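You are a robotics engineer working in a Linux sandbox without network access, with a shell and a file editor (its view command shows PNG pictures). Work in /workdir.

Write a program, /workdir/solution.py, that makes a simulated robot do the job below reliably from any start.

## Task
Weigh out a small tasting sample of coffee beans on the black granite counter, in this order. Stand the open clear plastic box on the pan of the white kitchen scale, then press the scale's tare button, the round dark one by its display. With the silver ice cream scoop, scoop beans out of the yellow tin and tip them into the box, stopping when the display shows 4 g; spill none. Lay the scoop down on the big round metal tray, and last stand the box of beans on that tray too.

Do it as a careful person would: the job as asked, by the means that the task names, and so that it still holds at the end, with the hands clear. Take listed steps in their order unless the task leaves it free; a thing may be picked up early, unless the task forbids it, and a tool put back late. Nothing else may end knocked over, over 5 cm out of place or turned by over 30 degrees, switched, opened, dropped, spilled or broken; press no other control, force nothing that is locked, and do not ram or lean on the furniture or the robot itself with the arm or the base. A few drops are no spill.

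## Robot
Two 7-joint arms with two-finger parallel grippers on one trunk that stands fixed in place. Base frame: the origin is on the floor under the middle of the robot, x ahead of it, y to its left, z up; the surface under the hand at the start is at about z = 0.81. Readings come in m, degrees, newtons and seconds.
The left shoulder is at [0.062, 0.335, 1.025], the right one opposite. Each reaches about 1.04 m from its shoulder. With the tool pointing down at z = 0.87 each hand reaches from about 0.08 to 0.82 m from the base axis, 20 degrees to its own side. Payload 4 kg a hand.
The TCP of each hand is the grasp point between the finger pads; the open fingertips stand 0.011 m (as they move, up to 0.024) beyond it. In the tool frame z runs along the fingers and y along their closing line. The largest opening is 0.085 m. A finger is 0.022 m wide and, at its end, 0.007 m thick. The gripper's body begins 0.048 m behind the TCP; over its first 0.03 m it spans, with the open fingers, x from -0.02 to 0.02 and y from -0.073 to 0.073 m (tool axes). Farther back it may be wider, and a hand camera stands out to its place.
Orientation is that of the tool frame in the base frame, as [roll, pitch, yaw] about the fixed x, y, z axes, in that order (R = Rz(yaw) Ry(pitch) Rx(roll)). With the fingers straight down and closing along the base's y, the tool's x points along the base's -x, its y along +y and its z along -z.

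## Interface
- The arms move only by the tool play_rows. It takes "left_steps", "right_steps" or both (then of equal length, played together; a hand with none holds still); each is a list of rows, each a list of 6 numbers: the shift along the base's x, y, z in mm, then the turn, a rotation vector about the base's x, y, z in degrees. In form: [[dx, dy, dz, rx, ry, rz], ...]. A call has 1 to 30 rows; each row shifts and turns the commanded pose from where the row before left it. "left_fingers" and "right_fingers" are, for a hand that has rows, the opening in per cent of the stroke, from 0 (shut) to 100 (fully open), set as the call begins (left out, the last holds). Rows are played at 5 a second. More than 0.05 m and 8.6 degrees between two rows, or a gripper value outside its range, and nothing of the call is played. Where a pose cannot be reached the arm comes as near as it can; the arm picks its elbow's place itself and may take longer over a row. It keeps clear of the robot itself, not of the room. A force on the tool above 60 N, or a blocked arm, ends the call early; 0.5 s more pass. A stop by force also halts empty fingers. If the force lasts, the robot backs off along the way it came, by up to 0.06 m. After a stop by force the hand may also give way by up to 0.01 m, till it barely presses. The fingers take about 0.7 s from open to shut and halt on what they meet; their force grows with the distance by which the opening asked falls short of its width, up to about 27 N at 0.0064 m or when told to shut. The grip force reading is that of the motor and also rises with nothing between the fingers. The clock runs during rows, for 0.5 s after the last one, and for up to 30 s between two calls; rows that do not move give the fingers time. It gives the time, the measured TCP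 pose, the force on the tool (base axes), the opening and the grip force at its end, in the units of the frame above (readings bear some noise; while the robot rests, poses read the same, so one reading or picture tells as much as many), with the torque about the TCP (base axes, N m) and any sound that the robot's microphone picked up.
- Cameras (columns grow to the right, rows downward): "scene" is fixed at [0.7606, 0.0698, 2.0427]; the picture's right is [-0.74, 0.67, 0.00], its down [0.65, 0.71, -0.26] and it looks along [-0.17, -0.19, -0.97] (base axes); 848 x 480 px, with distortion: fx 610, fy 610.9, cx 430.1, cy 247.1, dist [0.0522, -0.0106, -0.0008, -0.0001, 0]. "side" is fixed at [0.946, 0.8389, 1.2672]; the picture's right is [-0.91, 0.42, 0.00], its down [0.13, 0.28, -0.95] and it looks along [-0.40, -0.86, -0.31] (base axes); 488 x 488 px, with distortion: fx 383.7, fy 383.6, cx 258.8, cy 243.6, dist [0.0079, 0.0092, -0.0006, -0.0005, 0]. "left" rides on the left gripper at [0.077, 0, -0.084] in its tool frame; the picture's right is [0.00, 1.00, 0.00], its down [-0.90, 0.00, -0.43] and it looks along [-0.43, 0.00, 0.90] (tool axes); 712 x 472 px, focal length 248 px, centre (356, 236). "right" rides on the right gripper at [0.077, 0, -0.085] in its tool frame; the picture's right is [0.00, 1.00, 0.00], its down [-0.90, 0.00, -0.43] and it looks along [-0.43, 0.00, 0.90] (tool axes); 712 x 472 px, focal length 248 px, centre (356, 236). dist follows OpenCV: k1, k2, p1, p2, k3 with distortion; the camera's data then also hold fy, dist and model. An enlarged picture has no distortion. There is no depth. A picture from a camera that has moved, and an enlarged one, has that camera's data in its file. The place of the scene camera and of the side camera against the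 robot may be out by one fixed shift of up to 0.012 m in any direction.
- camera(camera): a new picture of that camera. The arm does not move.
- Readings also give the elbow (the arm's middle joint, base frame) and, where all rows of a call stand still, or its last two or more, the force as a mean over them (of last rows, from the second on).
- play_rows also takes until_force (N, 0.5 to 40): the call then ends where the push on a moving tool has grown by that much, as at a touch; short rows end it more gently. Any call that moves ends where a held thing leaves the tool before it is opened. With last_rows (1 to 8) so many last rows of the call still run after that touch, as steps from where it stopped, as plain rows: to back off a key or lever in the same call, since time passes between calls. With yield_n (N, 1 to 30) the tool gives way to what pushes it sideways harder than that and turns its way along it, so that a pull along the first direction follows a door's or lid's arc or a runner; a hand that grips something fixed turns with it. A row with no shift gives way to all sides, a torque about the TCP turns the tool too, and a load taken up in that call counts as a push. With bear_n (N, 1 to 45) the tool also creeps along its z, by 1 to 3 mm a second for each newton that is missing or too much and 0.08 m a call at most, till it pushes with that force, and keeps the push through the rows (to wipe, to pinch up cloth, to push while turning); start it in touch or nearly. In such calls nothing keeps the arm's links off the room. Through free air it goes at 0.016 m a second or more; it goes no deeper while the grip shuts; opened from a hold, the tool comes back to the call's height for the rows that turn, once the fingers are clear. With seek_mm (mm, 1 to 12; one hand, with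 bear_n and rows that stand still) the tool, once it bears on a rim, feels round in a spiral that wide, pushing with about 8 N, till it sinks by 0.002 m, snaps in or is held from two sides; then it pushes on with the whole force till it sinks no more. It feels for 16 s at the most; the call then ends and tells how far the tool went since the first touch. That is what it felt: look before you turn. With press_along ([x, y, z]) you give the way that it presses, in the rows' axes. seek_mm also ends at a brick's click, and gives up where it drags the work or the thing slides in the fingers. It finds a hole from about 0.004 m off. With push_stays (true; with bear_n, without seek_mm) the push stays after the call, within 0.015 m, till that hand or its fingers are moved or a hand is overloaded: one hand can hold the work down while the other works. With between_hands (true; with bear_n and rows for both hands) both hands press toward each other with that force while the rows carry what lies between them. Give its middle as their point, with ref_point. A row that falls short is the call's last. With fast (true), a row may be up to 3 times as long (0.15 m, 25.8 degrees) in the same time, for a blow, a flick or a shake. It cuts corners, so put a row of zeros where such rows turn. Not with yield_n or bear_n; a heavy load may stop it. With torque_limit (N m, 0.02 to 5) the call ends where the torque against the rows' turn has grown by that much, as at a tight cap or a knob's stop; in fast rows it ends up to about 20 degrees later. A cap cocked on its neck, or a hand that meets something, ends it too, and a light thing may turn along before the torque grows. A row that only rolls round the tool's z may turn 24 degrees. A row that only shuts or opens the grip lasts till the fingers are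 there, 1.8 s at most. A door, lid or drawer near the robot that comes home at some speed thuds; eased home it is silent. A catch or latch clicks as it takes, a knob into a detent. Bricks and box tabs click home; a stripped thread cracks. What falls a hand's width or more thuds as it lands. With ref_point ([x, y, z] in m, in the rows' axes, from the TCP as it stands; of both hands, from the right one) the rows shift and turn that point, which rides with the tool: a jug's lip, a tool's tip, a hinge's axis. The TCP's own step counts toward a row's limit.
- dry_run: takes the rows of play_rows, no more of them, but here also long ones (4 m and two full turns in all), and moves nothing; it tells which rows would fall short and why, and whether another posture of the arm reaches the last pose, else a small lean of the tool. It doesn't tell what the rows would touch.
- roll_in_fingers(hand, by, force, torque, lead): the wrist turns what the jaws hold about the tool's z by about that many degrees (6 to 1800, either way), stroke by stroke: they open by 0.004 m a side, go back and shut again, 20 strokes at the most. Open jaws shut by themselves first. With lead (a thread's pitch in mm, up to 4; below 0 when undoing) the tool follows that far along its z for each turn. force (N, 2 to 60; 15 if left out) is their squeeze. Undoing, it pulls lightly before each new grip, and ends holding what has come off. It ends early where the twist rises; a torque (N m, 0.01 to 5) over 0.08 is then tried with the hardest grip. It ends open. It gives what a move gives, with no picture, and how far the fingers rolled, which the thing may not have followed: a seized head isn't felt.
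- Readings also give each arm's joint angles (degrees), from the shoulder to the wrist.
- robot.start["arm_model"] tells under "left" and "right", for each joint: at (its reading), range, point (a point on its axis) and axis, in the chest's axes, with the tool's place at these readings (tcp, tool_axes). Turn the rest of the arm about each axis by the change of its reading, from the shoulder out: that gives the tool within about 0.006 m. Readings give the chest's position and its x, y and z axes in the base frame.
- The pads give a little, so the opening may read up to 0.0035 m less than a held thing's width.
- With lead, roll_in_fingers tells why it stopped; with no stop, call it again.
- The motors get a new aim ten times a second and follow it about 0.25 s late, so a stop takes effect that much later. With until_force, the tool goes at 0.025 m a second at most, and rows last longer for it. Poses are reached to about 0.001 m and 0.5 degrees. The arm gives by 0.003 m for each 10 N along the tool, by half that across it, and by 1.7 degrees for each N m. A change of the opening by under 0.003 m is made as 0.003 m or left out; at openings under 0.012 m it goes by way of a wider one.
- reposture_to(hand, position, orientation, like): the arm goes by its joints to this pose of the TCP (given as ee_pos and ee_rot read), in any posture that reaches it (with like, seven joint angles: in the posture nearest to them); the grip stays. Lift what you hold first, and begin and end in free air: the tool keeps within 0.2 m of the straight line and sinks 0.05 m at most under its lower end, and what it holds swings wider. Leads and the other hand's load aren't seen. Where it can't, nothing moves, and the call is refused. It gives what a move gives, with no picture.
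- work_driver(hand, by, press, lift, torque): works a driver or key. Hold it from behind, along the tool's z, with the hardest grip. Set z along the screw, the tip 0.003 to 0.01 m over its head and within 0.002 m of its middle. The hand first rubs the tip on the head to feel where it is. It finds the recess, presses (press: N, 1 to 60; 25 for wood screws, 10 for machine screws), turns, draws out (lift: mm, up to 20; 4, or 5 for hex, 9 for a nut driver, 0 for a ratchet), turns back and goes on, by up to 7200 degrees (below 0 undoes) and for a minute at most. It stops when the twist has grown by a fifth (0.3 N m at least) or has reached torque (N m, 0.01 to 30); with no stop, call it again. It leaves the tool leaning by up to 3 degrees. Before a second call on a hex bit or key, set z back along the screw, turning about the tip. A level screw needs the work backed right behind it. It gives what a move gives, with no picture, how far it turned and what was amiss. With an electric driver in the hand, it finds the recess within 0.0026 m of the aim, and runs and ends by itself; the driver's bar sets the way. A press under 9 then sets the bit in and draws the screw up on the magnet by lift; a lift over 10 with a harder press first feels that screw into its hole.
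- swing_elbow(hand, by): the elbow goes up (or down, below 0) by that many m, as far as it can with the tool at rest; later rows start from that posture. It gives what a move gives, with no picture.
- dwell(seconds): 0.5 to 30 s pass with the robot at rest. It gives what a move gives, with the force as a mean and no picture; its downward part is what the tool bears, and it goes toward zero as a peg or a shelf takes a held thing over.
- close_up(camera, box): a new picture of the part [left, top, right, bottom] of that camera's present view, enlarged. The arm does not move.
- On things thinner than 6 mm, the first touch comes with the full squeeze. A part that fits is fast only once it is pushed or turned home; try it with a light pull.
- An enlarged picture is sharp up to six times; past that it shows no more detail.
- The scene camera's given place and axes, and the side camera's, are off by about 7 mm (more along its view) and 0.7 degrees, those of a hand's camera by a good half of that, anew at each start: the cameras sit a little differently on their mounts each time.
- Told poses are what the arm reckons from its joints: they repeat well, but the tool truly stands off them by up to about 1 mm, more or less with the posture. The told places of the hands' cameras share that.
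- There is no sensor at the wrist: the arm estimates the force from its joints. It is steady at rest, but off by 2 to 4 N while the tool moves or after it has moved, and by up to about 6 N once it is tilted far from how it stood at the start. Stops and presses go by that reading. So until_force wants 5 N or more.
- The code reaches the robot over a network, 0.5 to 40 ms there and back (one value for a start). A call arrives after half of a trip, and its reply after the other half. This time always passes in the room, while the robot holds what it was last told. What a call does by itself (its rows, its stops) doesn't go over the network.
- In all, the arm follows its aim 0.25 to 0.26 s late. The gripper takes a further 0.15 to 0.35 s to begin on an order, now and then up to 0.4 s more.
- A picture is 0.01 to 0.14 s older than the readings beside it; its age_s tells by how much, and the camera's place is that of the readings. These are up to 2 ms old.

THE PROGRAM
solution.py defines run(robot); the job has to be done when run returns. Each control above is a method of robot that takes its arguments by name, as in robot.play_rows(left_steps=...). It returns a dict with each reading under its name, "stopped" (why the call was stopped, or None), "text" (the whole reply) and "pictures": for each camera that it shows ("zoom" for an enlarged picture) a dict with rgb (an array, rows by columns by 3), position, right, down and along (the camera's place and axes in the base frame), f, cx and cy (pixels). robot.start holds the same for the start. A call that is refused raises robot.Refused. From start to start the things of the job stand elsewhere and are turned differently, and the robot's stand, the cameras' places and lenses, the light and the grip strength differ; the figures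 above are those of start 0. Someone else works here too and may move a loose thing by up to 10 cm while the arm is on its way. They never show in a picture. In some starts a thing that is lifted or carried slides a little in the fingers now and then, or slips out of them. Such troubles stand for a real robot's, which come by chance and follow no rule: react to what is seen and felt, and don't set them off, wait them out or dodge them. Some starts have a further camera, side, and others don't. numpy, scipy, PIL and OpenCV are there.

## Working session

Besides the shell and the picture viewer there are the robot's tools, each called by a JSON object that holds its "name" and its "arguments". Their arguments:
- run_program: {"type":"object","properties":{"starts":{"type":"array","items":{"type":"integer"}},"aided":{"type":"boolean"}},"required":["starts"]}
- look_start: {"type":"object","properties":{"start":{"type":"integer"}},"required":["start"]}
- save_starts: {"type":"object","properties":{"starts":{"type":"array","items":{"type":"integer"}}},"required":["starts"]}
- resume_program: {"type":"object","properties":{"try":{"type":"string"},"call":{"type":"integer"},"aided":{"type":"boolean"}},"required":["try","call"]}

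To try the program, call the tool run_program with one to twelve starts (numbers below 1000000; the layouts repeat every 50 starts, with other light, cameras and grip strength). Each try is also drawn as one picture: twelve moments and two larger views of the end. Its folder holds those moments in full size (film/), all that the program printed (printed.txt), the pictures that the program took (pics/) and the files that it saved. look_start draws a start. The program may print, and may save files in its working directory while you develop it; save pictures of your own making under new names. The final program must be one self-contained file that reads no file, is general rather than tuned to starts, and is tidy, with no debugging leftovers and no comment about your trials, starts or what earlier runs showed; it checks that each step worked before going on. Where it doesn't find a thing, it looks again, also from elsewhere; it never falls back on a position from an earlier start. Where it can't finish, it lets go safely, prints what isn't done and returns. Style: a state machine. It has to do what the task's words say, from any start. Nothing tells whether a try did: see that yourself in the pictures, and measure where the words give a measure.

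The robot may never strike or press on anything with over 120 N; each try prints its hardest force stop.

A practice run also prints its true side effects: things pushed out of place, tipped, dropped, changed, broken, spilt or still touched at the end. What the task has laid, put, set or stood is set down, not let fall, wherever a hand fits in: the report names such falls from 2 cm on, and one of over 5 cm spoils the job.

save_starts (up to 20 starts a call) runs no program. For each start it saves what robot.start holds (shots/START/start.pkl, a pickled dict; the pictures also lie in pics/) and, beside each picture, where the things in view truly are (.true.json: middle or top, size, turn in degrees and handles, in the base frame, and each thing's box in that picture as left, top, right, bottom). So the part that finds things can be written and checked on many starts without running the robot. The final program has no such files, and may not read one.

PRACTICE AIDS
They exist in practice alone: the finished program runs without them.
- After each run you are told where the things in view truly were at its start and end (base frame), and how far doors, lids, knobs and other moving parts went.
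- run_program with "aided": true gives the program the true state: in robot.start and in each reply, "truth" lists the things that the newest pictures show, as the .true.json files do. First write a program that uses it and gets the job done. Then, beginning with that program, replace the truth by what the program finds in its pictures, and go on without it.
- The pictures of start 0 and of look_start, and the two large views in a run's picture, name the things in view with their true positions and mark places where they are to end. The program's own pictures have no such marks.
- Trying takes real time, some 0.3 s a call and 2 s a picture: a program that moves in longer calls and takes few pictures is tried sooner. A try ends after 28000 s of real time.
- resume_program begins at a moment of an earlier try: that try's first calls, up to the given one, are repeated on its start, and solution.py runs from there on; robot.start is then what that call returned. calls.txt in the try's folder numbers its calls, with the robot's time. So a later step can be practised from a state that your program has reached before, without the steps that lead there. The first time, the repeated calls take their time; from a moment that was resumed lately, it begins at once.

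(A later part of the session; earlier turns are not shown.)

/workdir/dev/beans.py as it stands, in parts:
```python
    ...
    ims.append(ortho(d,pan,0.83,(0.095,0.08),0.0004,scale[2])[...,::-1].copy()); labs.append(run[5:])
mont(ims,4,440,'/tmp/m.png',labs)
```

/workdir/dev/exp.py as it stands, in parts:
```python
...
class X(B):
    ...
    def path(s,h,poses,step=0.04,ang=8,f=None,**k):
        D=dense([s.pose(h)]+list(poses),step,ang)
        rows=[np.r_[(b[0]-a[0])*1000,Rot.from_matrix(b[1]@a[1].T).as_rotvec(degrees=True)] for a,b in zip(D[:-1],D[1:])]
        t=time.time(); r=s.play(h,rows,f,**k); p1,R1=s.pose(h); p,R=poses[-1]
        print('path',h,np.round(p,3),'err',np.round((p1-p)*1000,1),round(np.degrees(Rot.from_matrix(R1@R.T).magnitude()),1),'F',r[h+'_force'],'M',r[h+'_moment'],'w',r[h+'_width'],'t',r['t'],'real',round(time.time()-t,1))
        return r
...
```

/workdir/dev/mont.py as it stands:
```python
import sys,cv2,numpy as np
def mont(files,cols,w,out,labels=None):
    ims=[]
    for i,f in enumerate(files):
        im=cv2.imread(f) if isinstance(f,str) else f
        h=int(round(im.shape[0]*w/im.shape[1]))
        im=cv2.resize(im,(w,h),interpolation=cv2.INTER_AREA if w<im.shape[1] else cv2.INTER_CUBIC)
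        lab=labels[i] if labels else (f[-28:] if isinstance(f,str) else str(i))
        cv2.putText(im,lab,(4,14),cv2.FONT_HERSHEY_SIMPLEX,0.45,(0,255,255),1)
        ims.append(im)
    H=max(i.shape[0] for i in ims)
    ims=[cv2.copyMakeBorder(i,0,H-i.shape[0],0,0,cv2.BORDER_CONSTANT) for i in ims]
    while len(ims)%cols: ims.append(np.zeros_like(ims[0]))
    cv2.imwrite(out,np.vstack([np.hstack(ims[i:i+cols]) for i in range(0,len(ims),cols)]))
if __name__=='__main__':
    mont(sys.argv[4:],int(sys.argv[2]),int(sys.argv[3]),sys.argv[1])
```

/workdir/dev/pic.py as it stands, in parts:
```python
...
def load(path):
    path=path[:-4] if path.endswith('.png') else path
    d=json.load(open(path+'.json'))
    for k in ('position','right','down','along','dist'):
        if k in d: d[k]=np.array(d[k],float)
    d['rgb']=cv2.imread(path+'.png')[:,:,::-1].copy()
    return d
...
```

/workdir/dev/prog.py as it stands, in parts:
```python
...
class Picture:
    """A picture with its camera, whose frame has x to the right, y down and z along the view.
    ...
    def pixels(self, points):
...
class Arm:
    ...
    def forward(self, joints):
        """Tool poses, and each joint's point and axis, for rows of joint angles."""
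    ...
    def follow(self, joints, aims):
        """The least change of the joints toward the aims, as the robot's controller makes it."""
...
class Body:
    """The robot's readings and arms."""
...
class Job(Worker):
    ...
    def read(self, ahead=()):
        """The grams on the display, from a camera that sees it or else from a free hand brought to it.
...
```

{"name": "run_program", "arguments": {"starts": [0,1,2,3], "aided": true}}

```text
start 0: the program ran to its end; ended at 244 s after 263 calls; force stops 0; side effects: none; picture: runs/019_start0/film.png
truly, at the start (base frame, m): food box middle [0.5, -0.296, 0.84], turned -90.0 degrees; kitchen scale pan top [0.638, -0.096, 0.828], turned -90.0 degrees; kitchen scale tare button middle [0.534, -0.151, 0.829], slid to -0.0 (shut 0.0, open 0.002); ice cream scoop middle [0.484, 0.248, 0.823], turned 31.0 degrees; coffee bean tin middle [0.793, 0.08, 0.852], turned -91.0 degrees; serving tray middle [0.848, -0.439, 0.819], turned 95.0 degrees; lid middle [0.48, -0.496, 0.818], turned -90.0 degrees; kitchen scale middle [0.62, -0.096, 0.819], turned -90.0 degrees
truly, at the end (base frame, m): food box middle [0.5, -0.296, 0.84], turned -90.0 degrees; kitchen scale pan top [0.638, -0.096, 0.828], turned -90.0 degrees; kitchen scale tare button middle [0.534, -0.151, 0.829], slid to -0.0 (shut 0.0, open 0.002); ice cream scoop middle [0.484, 0.248, 0.823], turned 31.0 degrees; coffee bean tin middle [0.793, 0.08, 0.852], turned -91.0 degrees; serving tray middle [0.848, -0.439, 0.819], turned 95.0 degrees; kitchen scale middle [0.62, -0.096, 0.819], turned -90.0 degrees; lid middle [0.48, -0.496, 0.818], turned -90.0 degrees; enamel mug middle [0.8, 0.339, 0.848], turned -90.0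 degrees
truly, parts that move: kitchen scale tare button slides from 0 (shut) to 2 (open) mm: -0 at the start, -0 to -0 on the way, -0 at the end

start 1: the program ran to its end; ended at 252 s after 274 calls; force stops 0; side effects: none; picture: runs/019_start1/film.png
truly, at the start (base frame, m): food box middle [0.5, -0.056, 0.84], turned -90.0 degrees; kitchen scale pan top [0.638, 0.144, 0.828], turned -90.0 degrees; kitchen scale tare button middle [0.534, 0.089, 0.829], slid to -0.0 (shut 0.0, open 0.002); ice cream scoop middle [0.483, 0.375, 0.823], turned 133.0 degrees; coffee bean tin middle [0.813, 0.205, 0.852], turned 34.0 degrees; serving tray middle [0.829, -0.202, 0.819], turned 161.0 degrees; lid middle [0.48, -0.256, 0.818], turned -90.0 degrees; kitchen scale middle [0.62, 0.144, 0.819], turned -90.0 degrees
truly, at the end (base frame, m): food box middle [0.5, -0.056, 0.84], turned -90.0 degrees; kitchen scale pan top [0.638, 0.144, 0.828], turned -90.0 degrees; kitchen scale tare button middle [0.534, 0.089, 0.829], slid to -0.0 (shut 0.0, open 0.002); ice cream scoop middle [0.483, 0.375, 0.823], turned 133.0 degrees; coffee bean tin middle [0.813, 0.205, 0.852], turned 34.0 degrees; serving tray middle [0.829, -0.202, 0.819], turned 161.0 degrees; kitchen scale middle [0.62, 0.144, 0.819], turned -90.0 degrees; lid middle [0.48, -0.256, 0.818], turned -90.0 degrees
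truly, parts that move: kitchen scale tare button slides from 0 (shut) to 2 (open) mm: -0 at the start, -0 to -0 on the way, -0 at the end

start 2: the program ran to its end; ended at 245 s after 272 calls; force stops 0; side effects: none; picture: runs/019_start2/film.png
truly, at the start (base frame, m): food box middle [0.415, -0.095, 0.84], turned -13.0 degrees; kitchen scale pan top [0.588, 0.11, 0.828], turned -90.0 degrees; kitchen scale tare button middle [0.484, 0.055, 0.829], slid to -0.0 (shut 0.0, open 0.002); ice cream scoop middle [0.612, 0.672, 0.823], turned 83.0 degrees; coffee bean tin middle [0.422, 0.34, 0.852], turned 48.0 degrees; serving tray middle [0.84, -0.396, 0.819], turned -115.0 degrees; lid middle [0.43, -0.29, 0.818], turned -90.0 degrees; kitchen scale middle [0.57, 0.11, 0.819], turned -90.0 degrees
truly, at the end (base frame, m): food box middle [0.415, -0.095, 0.84], turned -13.0 degrees; kitchen scale pan top [0.588, 0.11, 0.828], turned -90.0 degrees; kitchen scale tare button middle [0.484, 0.055, 0.829], slid to -0.0 (shut 0.0, open 0.002); ice cream scoop middle [0.612, 0.672, 0.823], turned 83.0 degrees; coffee bean tin middle [0.422, 0.34, 0.852], turned 48.0 degrees; serving tray middle [0.84, -0.396, 0.819], turned -115.0 degrees; kitchen scale middle [0.57, 0.11, 0.819], turned -90.0 degrees
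truly, parts that move: kitchen scale tare button slides from 0 (shut) to 2 (open) mm: -0 at the start, -0 to -0 on the way, -0 at the end

start 3: the program ran to its end; ended at 239 s after 265 calls; force stops 0; side effects: none; picture: runs/019_start3/film.png
truly, at the start (base frame, m): food box middle [0.41, -0.152, 0.84], turned -42.0 degrees; kitchen scale pan top [0.667, 0.0, 0.828], turned -90.0 degrees; kitchen scale tare button middle [0.563, -0.055, 0.829], slid to -0.0 (shut 0.0, open 0.002); ice cream scoop middle [0.673, 0.379, 0.823], turned 127.0 degrees; coffee bean tin middle [0.507, 0.388, 0.852], turned 51.0 degrees; serving tray middle [0.876, -0.364, 0.819], turned -80.0 degrees; kitchen scale middle [0.649, 0.0, 0.819], turned -90.0 degrees; lid middle [0.509, -0.4, 0.818], turned -90.0 degrees
truly, at the end (base frame, m): food box middle [0.41, -0.152, 0.84], turned -42.0 degrees; kitchen scale pan top [0.667, 0.0, 0.828], turned -90.0 degrees; kitchen scale tare button middle [0.563, -0.055, 0.829], slid to -0.0 (shut 0.0, open 0.002); ice cream scoop middle [0.673, 0.379, 0.823], turned 127.0 degrees; coffee bean tin middle [0.507, 0.388, 0.852], turned 51.0 degrees; serving tray middle [0.876, -0.364, 0.819], turned -80.0 degrees
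truly, parts that move: kitchen scale tare button slides from 0 (shut) to 2 (open) mm: -0 at the start, -0 to -0 on the way, -0 at the end
```

```bash
cd /workdir; ls runs/019_start0; cat > dev/t_ik.py <<'E'
import sys,pickle,glob; sys.path.insert(0,'/workdir/dev')
from prog import *
np.set_printoptions(suppress=True, precision=2, linewidth=200)
class R: pass
data=[]
for f in sorted(glob.glob('/workdir/runs/019_start*/ik.pkl')):
    d=pickle.load(open(f,'rb')); r=R(); r.start=d['start']; arm=Body(r).arms[0]
    data+=[(arm,e) for e in d['log']]
def jac(arm,q):
    tool,points,axes=arm.forward(q[None]); return np.concatenate([np.cross(axes,tool[:,None,:3,3]-points),axes],2)[0].T
def null(arm,q):
    n=np.linalg.svd(jac(arm,q))[2][-1]; return n*np.sign(n[2] if abs(n[2])>0.05 else -n[4])
if __name__=='__main__':
  for arm,e in data[int(sys.argv[1]):int(sys.argv[2])]:
    q=e['q0'][None]; aim=arm.forward(e['q1'][None])[0]
    if len(e['rows'])>1: print('multi',np.degrees(e['q1'])); continue
    for i in range(6): q=arm.follow(q,aim)
    n=null(arm,e['q1'])
    d=np.degrees(e['q1']-q[0])
    print(int(e['fast']),np.round(np.degrees(e['q1'])).astype(int),'dq',np.round(np.degrees(e['q1']-e['q0']),1),'null %.2f'%(d@n),n,e['why'] or '')
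E
python dev/t_ik.py 0 130
```

```text
calls.txt
film
film.png
ik.pkl
pics
printed.txt
solution.py
1 [-56  14   5  87  -4  73  19] dq [  5.2  -3.9   6.8   6.6  -4.   -8.5 -10.5] null 6.97 [ 0.58 -0.01  0.76  0.02 -0.21  0.01  0.2 ] 
1 [-45  10  16  95  -4  63   6] dq [ 11.1  -3.9  10.1   7.6  -0.7 -10.1 -13.4] null 11.90 [ 0.62  0.01  0.75  0.02 -0.17  0.01  0.17] 
1 [-31   7  24 101   1  53 -14] dq [ 13.8  -2.8   8.9   6.6   5.5  -9.7 -19.8] null 11.20 [ 0.64  0.02  0.74  0.02 -0.15 -0.    0.15] 
1 [-15   7  34 106  13  48 -41] dq [ 16.2  -0.3   9.1   4.5  12.1  -5.7 -26.7] null 11.59 [ 0.64  0.03  0.74  0.02 -0.16 -0.03  0.16] 
1 [  1  11  44 107  23  47 -65] dq [ 16.    3.9  10.7   1.4   9.7  -0.5 -24.3] null 12.85 [ 0.58  0.08  0.73  0.02 -0.25 -0.08  0.25] 
1 [ 14  21  57 105  23  50 -80] dq [ 13.1   9.9  12.8  -2.1  -0.4   2.3 -15.4] null 14.78 [ 0.41  0.19  0.66  0.01 -0.42 -0.12  0.41] 
1 [ 15  32  59  99  20  57 -91] dq [  1.2  11.1   2.   -6.2  -3.    7.2 -10.6] null 0.36 [ 0.31  0.24  0.62  0.01 -0.48 -0.13  0.45] 
1 [ 12  43  60  88  15  69 -98] dq [ -3.1  11.5   0.5 -10.7  -4.8  12.1  -6.7] null -0.15 [ 0.26  0.27  0.63  0.01 -0.5  -0.11  0.45] 
1 [   8   55   62   75   10   83 -102] dq [ -4.5  11.4   2.1 -13.   -5.2  14.5  -4.2] null 2.33 [ 0.21  0.28  0.66  0.01 -0.5  -0.07  0.44] 
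0 [  12   51   62   82   12   77 -100] dq [ 4.7 -4.1  0.1  6.8  2.2 -6.7  1.4] null -0.09 [ 0.22  0.28  0.64  0.01 -0.5  -0.08  0.45] 
0 [ 17  47  62  88  14  70 -99] dq [ 4.7 -3.9  0.3  6.3  2.4 -6.2  1. ] null -0.04 [ 0.23  0.29  0.62  0.01 -0.5  -0.1   0.47] 
0 [ 22  42  63  95  17  64 -98] dq [ 4.8 -4.4  0.6  6.4  3.  -6.3  1.2] null -0.00 [ 0.25  0.29  0.6   0.01 -0.5  -0.13  0.48] 
0 [ 26  38  63 100  20  59 -97] dq [ 4.3 -4.1  0.6  5.1  2.8 -4.8  1.1] null 0.01 [ 0.26  0.28  0.59  0.01 -0.5  -0.14  0.48] 
0 [ 31  34  64 105  23  55 -96] dq [ 4.4 -4.5  0.9  5.   3.3 -4.6  1.1] null -0.01 [ 0.27  0.28  0.59  0.01 -0.49 -0.16  0.49] 
0 [ 35  29  66 110  27  50 -95] dq [ 4.6 -4.8  1.4  4.8  3.9 -4.4  0.8] null -0.03 [ 0.29  0.27  0.58  0.01 -0.48 -0.18  0.48] 
0 [ 40  24  67 114  31  47 -94] dq [ 4.6 -4.9  1.5  4.2  4.1 -3.6  0.8] null -0.01 [ 0.31  0.26  0.59  0.01 -0.47 -0.2   0.47] 
0 [ 45  19  69 117  36  44 -94] dq [ 4.8 -5.2  1.7  3.4  4.6 -2.2  0.7] null -0.17 [ 0.35  0.25  0.62  0.01 -0.43 -0.22  0.45] 
0 [ 50  13  71 121  42  43 -94] dq [ 5.8 -5.9  2.1  3.3  5.6 -1.3 -0.2] null -0.21 [ 0.42  0.23  0.66  0.01 -0.36 -0.22  0.38] 
0 [ 56   6  72 123  48  44 -94] dq [ 5.7 -7.5  1.3  2.4  6.3  1.2 -0.4] null -0.62 [ 0.58  0.13  0.74  0.01 -0.18 -0.16  0.21] 
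0 [ 61  -3  70 125  55  48 -96] dq [ 4.5 -8.7 -1.8  1.8  6.8  4.  -1.2] null -0.87 [ 0.73 -0.12  0.64  0.01  0.13  0.12 -0.12] 
0 [ 61 -11  65 126  59  52 -94] dq [ 0.2 -7.9 -5.5  1.5  4.4  3.7  1.4] null -1.91 [ 0.7  -0.28  0.43  0.01  0.26  0.33 -0.26] 
0 [ 62 -18  61 127  61  55 -90] dq [ 0.6 -6.8 -3.9  0.9  2.   2.9  3.7] null 0.99 [ 0.65 -0.34  0.28  0.    0.29  0.44 -0.32] 
0 [ 61 -23  57 128  61  57 -84] dq [-0.5 -4.9 -3.6  0.4 -0.2  1.7  5.9] null -0.86 [ 0.62 -0.36  0.2   0.    0.3   0.49 -0.34] 
0 [ 62 -28  56 128  60  58 -79] dq [ 1.2 -4.7 -1.8  0.1 -0.3  1.7  5.9] null 0.79 [ 0.59 -0.38  0.11  0.    0.31  0.52 -0.36] 
0 [ 63 -31  54 127  59  59 -72] dq [ 0.8 -3.8 -1.6 -0.3 -1.4  1.   6.7] null -0.64 [ 0.56 -0.38  0.05  0.    0.32  0.53 -0.39] 
0 [ 64 -35  53 126  58  61 -64] dq [ 1.2 -3.7 -1.1 -0.8 -1.6  1.5  7.5] null 0.61 [-0.53  0.39  0.    0.   -0.33 -0.54  0.41] 
0 [ 67 -39  53 125  56  64 -58] dq [ 2.7 -3.6 -0.3 -1.4 -1.7  2.6  6.8] null -0.88 [-0.51  0.39  0.06  0.   -0.34 -0.54  0.42] 
0 [ 69 -41  52 124  54  66 -51] dq [ 2.1 -2.4 -0.2 -1.5 -2.1  2.1  6.8] null 0.46 [-0.49  0.39  0.1   0.   -0.35 -0.53  0.44] 
0 [ 72 -44  52 122  52  68 -44] dq [ 2.7 -3.2 -0.3 -1.5 -1.6  2.5  6.7] null -0.40 [-0.47  0.39  0.14  0.   -0.35 -0.53  0.46] 
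0 [ 74 -46  52 121  50  70 -38] dq [ 2.5 -1.9  0.  -1.5 -1.6  2.1  6.4] null 0.46 [-0.45  0.4   0.17  0.   -0.35 -0.52  0.47] 
0 [ 78 -48  52 119  49  73 -32] dq [ 3.3 -1.9  0.2 -2.1 -1.6  3.2  6. ] null -0.50 [-0.44  0.4   0.2   0.   -0.35 -0.51  0.48] 
0 [ 80 -49  52 117  48  75 -26] dq [ 2.7 -1.3  0.  -1.4 -1.3  2.   5.6] null 0.40 [-0.43  0.4   0.22  0.   -0.35 -0.5   0.48] 
0 [ 83 -50  53 115  46  78 -21] dq [ 3.1 -0.8  0.6 -1.9 -1.5  2.4  5.3] null 0.37 [-0.42  0.4   0.24  0.   -0.35 -0.49  0.49] 
0 [ 87 -52  53 113  45  81 -16] dq [ 3.9 -1.4  0.3 -2.1 -0.9  3.3  4.9] null -1.02 [-0.41  0.4   0.27  0.   -0.35 -0.48  0.5 ] 
0 [ 91 -52  54 111  44  84 -10] dq [ 3.4 -0.6  0.8 -2.  -1.   2.5  5.6] null 0.49 [-0.4   0.41  0.29  0.01 -0.35 -0.47  0.5 ] 
0 [ 94 -52  54 110  43  86  -5] dq [ 3.1 -0.3  0.4 -1.5 -0.9  2.2  4.9] null 0.47 [-0.4   0.41  0.3   0.01 -0.34 -0.46  0.51] 
0 [ 97 -53  54 108  43  88  -2] dq [ 3.7 -0.8  0.1 -1.5 -0.2  2.7  3.8] null -1.03 [-0.39  0.41  0.32  0.01 -0.33 -0.46  0.51] 
0 [101 -53  55 106  42  91   3] dq [ 3.8  0.1  0.9 -1.9 -0.6  2.2  4.7] null 0.40 [-0.38  0.41  0.33  0.01 -0.33 -0.45  0.51] 
0 [105 -53  56 105  42  93   8] dq [ 3.4 -0.1  0.7 -1.6 -0.7  2.2  4.8] null 0.56 [-0.37  0.42  0.34  0.01 -0.33 -0.45  0.51] 
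0 [108 -54  56 103  42  96  12] dq [ 3.8 -0.3  0.  -1.2  0.3  2.6  3.7] null -0.91 [-0.37  0.42  0.35  0.01 -0.32 -0.45  0.51] 
0 [112 -53  57 102  42  98  16] dq [ 3.9  0.3  1.  -1.7 -0.2  2.4  4.5] null 0.31 [-0.36  0.42  0.37  0.01 -0.31 -0.44  0.51] 
0 [116 -53  57 101  42  99  20] dq [ 3.3  0.2  0.4 -1.   0.1  1.5  4.2] null 0.49 [-0.36  0.42  0.37  0.01 -0.31 -0.44  0.51] 
0 [120 -53  57  99  43 102  24] dq [ 4.1 -0.4  0.  -1.3  0.6  2.7  3.7] null -1.13 [-0.36  0.42  0.38  0.01 -0.3  -0.45  0.51] 
1 [116 -62  57 100  45  96  27] dq [-3.3 -8.7 -0.5  0.1  2.  -5.7  2.7] null 0.73 [-0.32  0.4   0.43  0.01 -0.34 -0.45  0.48] 
1 [114 -71  57  99  46  91  30] dq [-2.4 -9.2  0.2 -0.4  1.7 -5.4  3.6] null 0.75 [-0.29  0.39  0.47  0.01 -0.37 -0.45  0.44] 
1 [113 -82  57  98  48  86  34] dq [ -1.1 -10.2  -0.2  -0.8   2.1  -4.5   3.8] null -0.81 [-0.27  0.37  0.51  0.01 -0.4  -0.45  0.41] 
1 [112 -92  57  97  50  82  39] dq [ -1.2 -10.    0.5  -1.2   1.1  -4.8   4.8] null 0.54 [-0.25  0.36  0.54  0.01 -0.42 -0.44  0.39] 
0 [109 -90  58 102  52  77  33] dq [-3.1  1.3  0.5  4.5  2.8 -5.  -6. ] null 0.22 [-0.25  0.37  0.52  0.01 -0.42 -0.46  0.38] 
0 [106 -89  58 106  56  73  26] dq [-2.6  1.3  0.2  4.1  3.4 -3.9 -7.4] null -1.16 [-0.25  0.38  0.5   0.01 -0.41 -0.5   0.37] 
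0 [103 -86  59 110  59  68  17] dq [-2.6  2.7  1.2  4.2  3.5 -4.8 -8.1] null 0.31 [-0.25  0.39  0.47  0.01 -0.4  -0.53  0.35] 
0 [101 -83  61 114  63  64   9] dq [-2.3  2.8  1.3  3.9  3.8 -4.3 -8.2] null 0.20 [-0.25  0.4   0.45  0.01 -0.38 -0.56  0.33] 
0 [ 99 -80  62 117  67  60   0] dq [-2.1  3.1  1.4  3.5  4.  -4.1 -8.9] null 0.26 [-0.25  0.42  0.44  0.01 -0.37 -0.59  0.31] 
0 [ 98 -76  63 121  72  57 -11] dq [ -1.1   3.9   1.1   3.2   5.2  -2.6 -11.2] null -1.35 [-0.25  0.44  0.42  0.01 -0.33 -0.63  0.26] 
0 [ 97 -72  65 123  77  54 -22] dq [ -1.    4.5   1.7   2.9   4.8  -2.6 -11.1] null 0.20 [-0.25  0.46  0.4   0.01 -0.28 -0.66  0.21] 
0 [ 96 -66  67 126  81  52 -33] dq [ -0.7   5.6   2.4   2.1   4.2  -2.8 -10.8] null 2.19 [-0.24  0.48  0.39  0.   -0.24 -0.69  0.16] 
0 [ 95 -59  71 127  84  47 -44] dq [ -0.9   7.7   3.9   1.4   2.9  -4.5 -10.8] null 6.15 [-0.23  0.5   0.37  0.   -0.22 -0.71  0.12] 
0 [ 96 -53  74 128  87  46 -55] dq [  0.6   6.1   2.6   0.9   3.   -1.  -11.3] null 2.51 [-0.22  0.51  0.36  0.   -0.18 -0.72  0.08] 
0 [ 98 -48  76 128  89  48 -64] dq [ 2.   4.2  2.   0.   1.8  1.6 -9.4] null 0.22 [-0.21  0.52  0.36  0.   -0.16 -0.73  0.05] 
0 [101 -44  78 127  90  50 -73] dq [ 2.7  4.1  2.3 -0.6  0.6  2.4 -8.8] null 0.14 [-0.2   0.53  0.36  0.   -0.16 -0.73  0.04] 
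0 [104 -41  81 126  89  52 -80] dq [ 3.2  3.2  2.9 -1.2 -0.5  2.3 -7.2] null 0.26 [-0.17  0.53  0.37  0.   -0.17 -0.72  0.04] 
0 [108 -38  85 124  88  55 -87] dq [ 4.3  3.1  3.8 -1.9 -1.5  2.9 -6.5] null 0.27 [-0.12  0.53  0.4   0.   -0.2  -0.71  0.07] 
0 [113 -36  89 122  85  58 -92] dq [ 4.6  2.1  4.  -2.3 -2.2  3.1 -5. ] null 0.14 [-0.06  0.52  0.44  0.   -0.23 -0.69  0.09] 
0 [118 -35  93 119  83  62 -96] dq [ 4.8  1.1  4.2 -3.1 -2.5  3.4 -4. ] null 0.05 [ 0.    0.5   0.49  0.   -0.26 -0.66  0.12] 
0 [ 123  -34   97  115   80   66 -100] dq [ 5.3  0.5  4.4 -3.5 -2.6  4.  -3.9] null 0.04 [ 0.07  0.47  0.54 -0.   -0.28 -0.62  0.14] 
0 [ 127  -35  101  111   78   70 -102] dq [ 4.5 -0.7  3.8 -4.1 -2.6  4.1 -2.8] null -0.18 [ 0.12  0.44  0.57 -0.   -0.3  -0.59  0.16] 
0 [ 132  -36  105  107   76   74 -106] dq [ 4.3 -0.8  3.6 -4.1 -2.1  4.1 -3.3] null -0.08 [ 0.16  0.42  0.6  -0.   -0.32 -0.55  0.17] 
0 [ 135  -37  108  102   74   78 -109] dq [ 3.8 -1.3  3.3 -4.5 -1.9  4.1 -3.1] null -0.15 [ 0.18  0.4   0.62 -0.   -0.33 -0.53  0.18] 
0 [ 138  -38  111   98   72   82 -112] dq [ 3.1 -1.5  2.8 -4.8 -1.9  3.8 -3.1] null -0.17 [ 0.2   0.37  0.64 -0.01 -0.35 -0.5   0.19] 
0 [ 141  -40  113   93   70   86 -114] dq [ 2.8 -1.7  2.6 -4.8 -1.8  3.9 -2.5] null -0.16 [ 0.21  0.35  0.66 -0.01 -0.37 -0.47  0.2 ] 
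0 [ 143  -42  116   88   68   89 -117] dq [ 2.1 -1.7  2.2 -5.1 -1.8  3.4 -2.8] null -0.17 [ 0.22  0.33  0.67 -0.01 -0.39 -0.45  0.2 ] 
0 [ 145  -44  118   83   67   92 -120] dq [ 1.8 -1.6  2.  -4.7 -1.4  3.  -2.7] null -0.12 [ 0.22  0.32  0.68 -0.01 -0.4  -0.43  0.21] 
multi [166.5 -77.1  81.9  71.8  72.7  49.5   9. ]
0 [162 -69  91  80  72  41  -4] dq [ -4.1   7.7   9.    8.6  -0.5  -8.5 -12.6] null 9.34 [-0.01  0.34  0.52  0.   -0.6  -0.43  0.23] 
0 [160 -60 101  88  71  32 -16] dq [ -2.1   9.6   9.6   7.1  -0.8  -8.7 -12.2] null 9.81 [ 0.06  0.33  0.5  -0.   -0.61 -0.42  0.3 ] 
0 [160 -49 111  94  71  24 -29] dq [  0.2  10.6  10.7   6.2  -0.5  -8.3 -12.8] null 8.96 [ 0.13  0.29  0.48 -0.   -0.62 -0.39  0.37] 
0 [163 -41 120  98  72  20 -42] dq [  2.1   8.5   8.7   4.7   1.6  -4.5 -12.9] null 2.99 [ 0.2   0.25  0.5  -0.01 -0.6  -0.36  0.39] 
0 [166 -33 129 102  72  16 -51] dq [ 3.6  7.4  9.   3.9 -0.3 -3.4 -9.5] null 4.89 [ 0.27  0.2   0.52 -0.01 -0.59 -0.31  0.42] 
0 [170 -28 135 105  74  17 -61] dq [  3.5   5.    5.8   2.9   2.1   0.6 -10.2] null -0.67 [ 0.35  0.18  0.59 -0.01 -0.51 -0.32  0.37] 
0 [170 -26 135 108  77  21 -71] dq [  0.4   2.8   0.    2.5   3.    4.5 -10. ] null -6.04 [ 0.41  0.19  0.66 -0.01 -0.4  -0.34  0.27] 
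0 [168 -24 130 110  79  28 -78] dq [-2.3  1.  -4.2  1.9  1.7  6.6 -7.2] null -8.47 [ 0.42  0.22  0.69 -0.01 -0.33 -0.37  0.2 ] 
0 [165 -24 125 111  79  35 -84] dq [-2.7  0.3 -5.3  1.1  0.1  7.5 -5.8] null -8.75 [ 0.41  0.25  0.7  -0.01 -0.3  -0.4   0.17] 
0 [164 -24 122 111  78  42 -88] dq [-1.4  0.4 -3.3  0.6 -1.6  6.7 -4.2] null -5.70 [ 0.39  0.27  0.7  -0.01 -0.29 -0.42  0.17] 
0 [162 -24 119 112  76  48 -93] dq [-1.7  0.1 -3.1  0.6 -1.2  6.  -4.5] null -5.70 [ 0.37  0.29  0.69 -0.01 -0.29 -0.43  0.17] 
0 [162 -22 119 112  73  52 -96] dq [ 0.   1.3  0.2 -0.2 -3.5  4.  -2.9] null -0.69 [ 0.38  0.28  0.7  -0.01 -0.29 -0.41  0.19] 
0 [162 -21 119 112  70  56 -98] dq [-0.3  1.   0.4 -0.2 -3.2  3.5 -2.5] null -0.55 [ 0.39  0.28  0.7  -0.01 -0.28 -0.39  0.2 ] 
0 [ 162  -20  121  111   66   58 -101] dq [ 0.4  1.3  1.7 -0.6 -3.6  2.9 -2.2] null 1.14 [ 0.42  0.26  0.71 -0.01 -0.27 -0.36  0.21] 
0 [ 161  -20  122  110   63   62 -103] dq [-0.8  0.6  0.4 -0.7 -3.1  3.5 -2.3] null -0.81 [ 0.43  0.25  0.72 -0.01 -0.26 -0.34  0.22] 
0 [ 159  -20  119  110   61   66 -106] dq [-2.7 -0.6 -2.3 -0.7 -1.7  4.4 -2.9] null -4.66 [ 0.4   0.27  0.71 -0.01 -0.27 -0.36  0.24] 
0 [ 157  -19  120  109   59   69 -108] dq [-1.3  0.7  0.7 -0.6 -2.6  2.5 -2.5] null -0.62 [ 0.42  0.26  0.72 -0.01 -0.26 -0.34  0.24] 
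0 [ 155  -19  121  108   56   71 -110] dq [-2.1  0.6  0.6 -1.  -3.1  2.2 -1.4] null -0.56 [ 0.43  0.25  0.73 -0.01 -0.25 -0.32  0.25] 
0 [ 153  -18  121  107   54   73 -112] dq [-1.8  0.4  0.9 -0.6 -2.   2.1 -2.2] null -0.72 [ 0.44  0.24  0.73 -0.01 -0.24 -0.3   0.25] 
0 [ 152  -18  124  106   50   75 -113] dq [-1.3  0.6  2.4 -1.1 -3.   1.5 -0.8] null 1.43 [ 0.46  0.22  0.74 -0.01 -0.23 -0.27  0.25] 
0 [ 149  -17  125  105   48   76 -114] dq [-2.9  0.5  0.8 -0.8 -2.3  1.3 -1.3] null -0.76 [ 0.47  0.21  0.74 -0.01 -0.23 -0.25  0.25] 
0 [ 147  -17  126  104   46   78 -116] dq [-2.6  0.1  1.2 -1.1 -2.   1.6 -1.8] null -0.70 [ 0.48  0.2   0.75 -0.01 -0.22 -0.24  0.26] 
0 [ 145  -16  129  103   44   78 -116] dq [-1.7  0.7  3.  -1.  -2.6  0.8 -0.6] null 1.82 [ 0.5   0.18  0.75 -0.01 -0.21 -0.21  0.25] 
0 [ 142  -16  130  102   42   79 -117] dq [-3.2  0.   1.1 -1.1 -1.7  1.1 -0.9] null -0.85 [ 0.5   0.17  0.76 -0.01 -0.21 -0.2   0.25] 
0 [ 139  -17  131  101   41   81 -119] dq [-2.6 -0.5  1.4 -1.3 -1.3  1.5 -1.8] null -0.80 [ 0.5   0.17  0.76 -0.01 -0.21 -0.19  0.25] 
0 [ 137  -17  134   99   38   81 -119] dq [-2.3  0.3  2.9 -1.5 -2.2  0.5  0. ] null 1.48 [ 0.52  0.15  0.76 -0.01 -0.2  -0.17  0.25] 
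0 [ 134  -17  136   98   37   82 -120] dq [-3.2 -0.5  1.3 -1.5 -1.3  1.1 -1.3] null -0.96 [ 0.51  0.15  0.76 -0.01 -0.21 -0.17  0.25] 
1 [ 122  -16  124  102   40   76 -108] dq [-11.2   1.  -11.4   4.6   2.8  -6.9  11.8] null -10.87 [ 0.47  0.2   0.75 -0.01 -0.24 -0.21  0.28] 
1 [108 -17 110 106  42  69 -96] dq [-14.   -1.2 -13.9   3.6   2.5  -6.2  12.3] null -13.18 [ 0.33  0.31  0.69 -0.01 -0.33 -0.29  0.36] 
1 [ 98 -24  96 108  48  68 -86] dq [-10.5  -6.7 -14.1   2.1   5.8  -1.1   9.8] null -13.73 [ 0.07  0.43  0.53 -0.   -0.42 -0.42  0.43] 
1 [ 94 -35  85 109  56  72 -78] dq [ -4.2 -11.1 -10.9   0.9   7.9   3.7   8.6] null -12.37 [-0.1   0.47  0.42  0.   -0.41 -0.52  0.39] 
1 [ 94 -47  78 108  62  79 -66] dq [  0.6 -12.1  -7.5  -1.6   6.3   7.3  11.7] null -10.85 [-0.17  0.48  0.42  0.   -0.37 -0.57  0.32] 
1 [ 97 -58  71 105  68  88 -53] dq [  2.5 -11.1  -6.7  -2.5   5.2   8.4  13.3] null -10.98 [-0.21  0.46  0.44  0.   -0.35 -0.6   0.26] 
0 [ 97 -58  69 108  68  86 -50] dq [ 0.3  0.1 -2.2  2.9  0.1 -1.7  2.6] null 0.70 [-0.23  0.46  0.42  0.   -0.33 -0.61  0.27] 
0 [ 98 -59  66 110  68  85 -48] dq [ 0.7 -0.9 -2.7  2.4  0.6 -1.1  2.1] null -0.66 [-0.26  0.46  0.4   0.01 -0.32 -0.63  0.26] 
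0 [ 98 -60  64 112  68  83 -45] dq [ 0.6 -0.7 -1.9  2.   0.1 -1.8  3.2] null 0.71 [-0.28  0.46  0.39  0.01 -0.31 -0.63  0.27] 
0 [ 99 -62  62 114  69  82 -42] dq [ 1.  -1.8 -2.6  1.6  0.4 -0.9  3.3] null -0.78 [-0.3   0.45  0.38  0.01 -0.3  -0.64  0.26] 
0 [101 -63  60 115  69  81 -38] dq [ 1.2 -0.8 -1.5  1.2 -0.1 -1.6  3.5] null 0.69 [-0.31  0.44  0.38  0.01 -0.29 -0.64  0.27] 
0 [102 -65  58 116  69  80 -34] dq [ 1.5 -2.1 -1.9  0.8  0.3 -1.   3.6] null -0.60 [-0.32  0.43  0.38  0.01 -0.29 -0.64  0.26] 
0 [104 -66  57 116  69  78 -30] dq [ 1.4 -1.6 -1.1  0.6 -0.3 -1.7  4.5] null 0.81 [-0.32  0.43  0.38  0.01 -0.29 -0.64  0.27] 
0 [106 -69  56 116  69  77 -26] dq [ 2.2 -2.4 -1.3  0.  -0.1 -0.7  4.5] null -0.55 [-0.33  0.42  0.39  0.01 -0.29 -0.64  0.27] 
0 [108 -70  55 116  68  76 -21] dq [ 2.  -1.7 -0.5 -0.3 -0.3 -1.5  4.5] null 0.69 [-0.33  0.41  0.4   0.01 -0.3  -0.63  0.27] 
0 [111 -73  54 115  68  76 -15] dq [ 2.9 -2.8 -1.  -1.1 -0.6 -0.1  5.6] null -0.74 [-0.32  0.4   0.42  0.01 -0.31 -0.62  0.27] 
0 [113 -75  54 114  67  75 -10] dq [ 2.7 -1.8 -0.1 -1.5 -1.1 -0.7  5.5] null 0.64 [-0.32  0.4   0.43  0.01 -0.33 -0.61  0.28] 
0 [117 -78  54 112  66  75  -4] dq [ 3.3 -2.8 -0.7 -1.9 -0.7  0.3  5.4] null -0.88 [-0.31  0.39  0.44  0.01 -0.34 -0.6   0.29] 
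0 [120 -80  54 109  64  75   2] dq [ 3.2 -2.3  0.  -2.4 -1.6 -0.3  6. ] null 0.54 [-0.31  0.38  0.46  0.01 -0.36 -0.58  0.3 ] 
0 [123 -82  54 106  63  75   8] dq [ 3.6 -2.   0.1 -3.  -1.8  0.3  6.6] null 0.62 [-0.3   0.37  0.48  0.01 -0.39 -0.55  0.31] 
0 [128 -84  53 103  61  77  14] dq [ 4.3 -2.5 -0.7 -3.7 -1.4  1.6  6.3] null -0.96 [-0.29  0.35  0.5   0.01 -0.4  -0.53  0.31] 
0 [132 -86  53  98  59  78  21] dq [ 4.  -1.6  0.  -4.1 -2.1  1.1  6.4] null 0.49 [-0.28  0.34  0.51  0.01 -0.43 -0.5   0.32] 
1 [119 -79  58 110  60  64   8] dq [-12.6   6.9   5.4  11.8   1.4 -13.9 -13.1] null 11.11 [-0.26  0.39  0.44  0.01 -0.42 -0.54  0.35] 
1 [106 -68  64 120  62  49  -6] dq [-12.9  11.    5.4  10.1   1.6 -15.3 -13.5] null 12.98 [-0.24  0.41  0.36  0.01 -0.44 -0.54  0.4 ] 
1 [ 93 -53  68 129  64  32 -20] dq [-13.3  15.3   4.5   8.2   1.7 -16.5 -14.2] null 13.66 [-0.22  0.39  0.25  0.   -0.51 -0.5   0.49] 
1 [ 76 -33  69 135  63  14 -33] dq [-16.6  19.8   0.9   6.5  -0.4 -18.1 -13. ] null 14.59 [-0.18  0.23  0.07  0.   -0.64 -0.29  0.64] 
1 [ 49 -17  54 139  62   2 -47] dq [-27.4  16.4 -15.6   4.   -0.9 -11.8 -13.9] null -2.94 [ 0.1  -0.04  0.05  0.    0.7   0.05 -0.7 ] 
1 [-17  -9  -7 140  55  -1 -55] dq [-66.1   7.5 -60.2   0.4  -7.8  -3.6  -8.5] null 12.11 [ 0.13 -0.    0.11  0.   -0.7   0.02  0.7 ] 
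1 [-66 -13 -52 138  48   2 -63] dq [-49.2  -4.1 -45.6  -1.6  -6.8   3.   -7.3] null 16.36 [-0.06 -0.02 -0.03 -0.   -0.7  -0.02  0.71] 
1 [-87 -18 -71 135  42   9 -70] dq [-20.6  -5.2 -18.8  -3.2  -6.    7.3  -7.5] null 0.95 [-0.09 -0.1   0.01  0.   -0.7  -0.09  0.7 ] 
1 [-102  -23  -84  130   35   18  -76] dq [-14.9  -4.2 -12.6  -4.8  -6.5   8.6  -5.5] null 1.47 [-0.03 -0.18  0.14  0.   -0.68 -0.13  0.68] 
```

```bash
cd /workdir && cat > dev/t_ik2.py <<'E'
from t_ik import *
import matplotlib; matplotlib.use('Agg'); import matplotlib.pyplot as plt
rows=[]
for arm,e in data:
    if len(e['rows'])>1 or e['why']: continue
    q=e['q0'][None]; aim=arm.forward(e['q1'][None])[0]
    for i in range(6): q=arm.follow(q,aim)
    n=null(arm,e['q1']); d=np.degrees(e['q1']-q[0])@n
    dq=np.degrees(q[0]-e['q0']); lim=np.degrees(np.minimum(q[0]-arm.lowest,arm.highest-q[0]))
    rows.append([d,np.abs(dq).max(),np.abs(dq).argmax(),lim.min(),lim.argmin(),e['fast'],np.abs(np.degrees(e['q1']-e['q0'])).max()])
r=np.array(rows)
fig,ax=plt.subplots(1,3,figsize=(16,5))
far=r[:,3]>30
s=ax[0].scatter(r[far,1],np.abs(r[far,0]),c=r[far,2],s=8,cmap='tab10',vmin=0,vmax=10); ax[0].set_xlim(0,30); ax[0].set_xlabel('max dq'); plt.colorbar(s)
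slow=r[:,1]<9
ax[1].scatter(r[slow,3],np.abs(r[slow,0]),c=r[slow,4],s=8,cmap='tab10',vmin=0,vmax=10); ax[1].set_xlabel('limit')
ax[2].scatter(r[:,1],r[:,6],c=r[:,2],s=8,cmap='tab10',vmin=0,vmax=10); ax[2].set_xlim(0,30); ax[2].set_ylim(0,30)
plt.savefig('/tmp/m.png',dpi=75)
for arm,e in data:
    if e['why']: print(np.round(np.degrees(e['q1'])),arm.forward(e['q1'][None])[1][0,3],e['why'])
E
cd dev; python t_ik2.py; cat ../runs/019_start*/printed.txt
```

```text
Traceback (most recent call last):
  File "/workdir/dev/t_ik2.py", line 2, in <module>
    import matplotlib; matplotlib.use('Agg'); import matplotlib.pyplot as plt
    ^^^^^^^^^^^^^^^^^
ModuleNotFoundError: No module named 'matplotlib'
```

```bash
cd /workdir/dev && python - <<'E'
s=open('t_ik2.py').read()
s=s.replace("import matplotlib; matplotlib.use('Agg'); import matplotlib.pyplot as plt\n","")
a=s.index('fig,ax'); b=s.index('for arm,e in data:\n    if e[\'why\']')
s=s[:a]+'''far=r[:,3]>30
for lo in range(0,26,1):
    m=far&(r[:,1]>=lo)&(r[:,1]<lo+1)
    if m.any(): print('maxdq',lo,m.sum(),'null med %.1f p90 %.1f max %.1f'%(np.median(np.abs(r[m,0])),np.percentile(np.abs(r[m,0]),90),np.abs(r[m,0]).max()),'real maxdq %.1f'%np.median(r[m,6]),[ (int(j),round(float(np.median(np.abs(r[m&(r[:,2]==j),0]))),1)) for j in np.unique(r[m,2])])
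slow=r[:,1]<8
for lo in range(0,50,5):
    m=slow&(r[:,3]>=lo)&(r[:,3]<lo+5)
    if m.any(): print('limit',lo,m.sum(),'null med %.1f max %.1f'%(np.median(np.abs(r[m,0])),np.abs(r[m,0]).max()),[ (int(j),round(float(np.median(np.abs(r[m&(r[:,4]==j),0]))),1)) for j in np.unique(r[m,4])])
'''+s[b:]
open('t_ik2.py','w').write(s)
E
python t_ik2.py; cat ../runs/019_start*/printed.txt
```

```text
maxdq 2 18 null med 0.7 p90 1.3 max 2.4 real maxdq 2.8 [(0, 0.7), (2, 0.9), (3, 0.7), (4, 0.3), (6, 0.5)]
maxdq 3 54 null med 0.5 p90 1.4 max 3.3 real maxdq 3.6 [(0, 0.6), (1, 0.3), (2, 0.4), (3, 0.5), (5, 0.3), (6, 0.4)]
maxdq 4 85 null med 0.2 p90 0.8 max 2.4 real maxdq 4.5 [(0, 0.4), (1, 0.3), (2, 0.3), (3, 0.2), (4, 0.4), (5, 0.1), (6, 0.2)]
maxdq 5 90 null med 0.3 p90 1.2 max 3.0 real maxdq 5.5 [(0, 0.5), (2, 0.7), (3, 0.0), (4, 0.7), (5, 0.2), (6, 0.3)]
maxdq 6 67 null med 0.3 p90 0.9 max 7.9 real maxdq 6.5 [(0, 0.5), (1, 7.9), (2, 0.4), (3, 0.3), (4, 0.1), (5, 0.2), (6, 0.2)]
maxdq 7 65 null med 0.2 p90 1.0 max 3.9 real maxdq 7.5 [(0, 0.9), (2, 0.6), (3, 0.3), (5, 0.2), (6, 0.2)]
maxdq 8 38 null med 0.3 p90 1.0 max 1.7 real maxdq 8.3 [(1, 1.1), (2, 0.1), (3, 0.4), (5, 0.4), (6, 0.3)]
maxdq 9 36 null med 0.4 p90 2.5 max 8.0 real maxdq 9.6 [(0, 0.6), (1, 1.2), (3, 1.3), (6, 0.3)]
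maxdq 10 26 null med 0.3 p90 1.0 max 2.0 real maxdq 10.6 [(0, 1.8), (1, 0.4), (3, 0.8), (5, 0.2), (6, 0.3)]
maxdq 11 36 null med 0.9 p90 6.5 max 11.5 real maxdq 11.2 [(0, 0.9), (1, 0.4), (3, 0.7), (5, 0.9), (6, 1.0)]
maxdq 12 26 null med 1.9 p90 6.7 max 11.5 real maxdq 12.2 [(0, 1.1), (2, 0.9), (3, 0.3), (5, 0.4), (6, 5.4)]
maxdq 13 16 null med 4.7 p90 11.8 max 13.6 real maxdq 12.0 [(3, 0.6), (5, 0.5), (6, 5.4)]
maxdq 14 15 null med 10.9 p90 11.7 max 15.2 real maxdq 14.0 [(2, 0.3), (5, 1.6), (6, 11.0)]
maxdq 15 15 null med 11.2 p90 12.5 max 13.7 real maxdq 13.9 [(5, 7.9), (6, 11.5)]
maxdq 16 5 null med 11.0 p90 12.4 max 13.2 real maxdq 14.0 [(3, 1.3), (6, 11.0)]
maxdq 17 10 null med 10.6 p90 11.6 max 11.7 real maxdq 15.1 [(3, 0.5), (5, 0.9), (6, 10.8)]
maxdq 18 9 null med 11.2 p90 11.8 max 12.1 real maxdq 15.7 [(5, 2.3), (6, 11.3)]
maxdq 19 10 null med 11.4 p90 12.7 max 14.4 real maxdq 16.7 [(3, 1.6), (6, 11.5)]
maxdq 20 10 null med 10.7 p90 11.5 max 14.8 real maxdq 17.7 [(3, 9.2), (6, 10.8)]
maxdq 21 7 null med 7.7 p90 12.9 max 15.5 real maxdq 19.8 [(3, 2.1), (6, 8.8)]
maxdq 22 5 null med 8.0 p90 14.4 max 18.5 real maxdq 21.8 [(0, 2.0), (6, 8.1)]
maxdq 23 4 null med 3.1 p90 8.2 max 9.9 real maxdq 22.8 [(3, 1.1), (5, 2.2), (6, 7.0)]
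maxdq 24 5 null med 12.6 p90 18.5 max 19.5 real maxdq 22.5 [(6, 12.6)]
maxdq 25 5 null med 15.0 p90 18.3 max 19.2 real maxdq 22.1 [(6, 15.0)]
limit 0 2 null med 4.3 max 8.5 [(0, 4.3)]
limit 5 18 null med 0.3 max 8.8 [(0, 0.3), (5, 0.4), (6, 0.2)]
limit 10 30 null med 0.9 max 6.0 [(0, 0.8), (3, 0.2), (5, 1.3)]
limit 15 41 null med 0.3 max 1.3 [(0, 0.3), (3, 0.7), (5, 0.3), (6, 0.5)]
limit 20 57 null med 0.3 max 3.5 [(0, 0.2), (3, 0.5), (5, 0.3), (6, 1.0)]
limit 25 92 null med 0.4 max 2.3 [(0, 0.3), (3, 0.5), (5, 0.4), (6, 0.0)]
limit 30 70 null med 0.6 max 7.9 [(0, 0.6), (3, 0.7), (5, 0.5)]
limit 35 99 null med 0.4 max 3.3 [(0, 0.6), (1, 0.7), (3, 0.5), (5, 0.3)]
limit 40 83 null med 0.3 max 2.6 [(0, 0.7), (3, 0.4), (5, 0.2)]
limit 45 66 null med 0.2 max 3.9 [(0, 0.2), (3, 0.3), (5, 0.2)]
```

```bash
cd /workdir/dev && cat > /tmp/mast.py <<'E'
import sys; sys.path.insert(0,'/workdir/dev')
from t_ik import *
np.set_printoptions(precision=3)
s=pickle.load(open('/workdir/shots/0/start.pkl','rb'))
arm=data[0][0]
for q in ([100.7,68.3,85.8,99.2,-40,30.3,71.6],[99,40,68,121,-17,2,-126],[98,108,133,141,-79,83,14],[107,34,80,116,-11,14,-126]):
    print(q,arm.forward(np.radians([q]))[1][0,[3,5]])
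for n in (0,3,7,12):
    s=pickle.load(open(f'/workdir/shots/{n}/start.pkl','rb'))
    p=Picture(s['pictures']['scene']); im=np.ascontiguousarray(s['pictures']['scene']['rgb'][...,::-1])
    for x in (-0.2,-0.1,0,0.1):
        for y in (-0.45,-0.33,0,0.33,0.45):
            u=p.pixels(np.array([x,y,0.74])); cv2.circle(im,tuple(np.int32(u)),2,(0,0,255),-1)
    for z in np.arange(0.74,1.8,0.1):
        for x in (-0.1,-0.05,0): u=p.pixels(np.array([x,0,z])); cv2.circle(im,tuple(np.int32(u)),2,(0,255,0),-1)
    cv2.imwrite(f'/tmp/mast{n}.png',im)
E
python /tmp/mast.py; python mont.py /tmp/m.png 2 848 /tmp/mast0.png /tmp/mast3.png /tmp/mast7.png /tmp/mast12.png
```

```text
[100.7, 68.3, 85.8, 99.2, -40, 30.3, 71.6] [[-0.002 -0.059  1.174]
 [ 0.308 -0.081  1.129]]
[99, 40, 68, 121, -17, 2, -126] [[0.026 0.057 1.343]
 [0.274 0.04  1.151]]
[98, 108, 133, 141, -79, 83, 14] [[ 0.02  -0.067  0.89 ]
 [ 0.195  0.102  1.09 ]]
[107, 34, 80, 116, -11, 14, -126] [[-0.     0.097  1.37 ]
 [ 0.274  0.045  1.225]]
```

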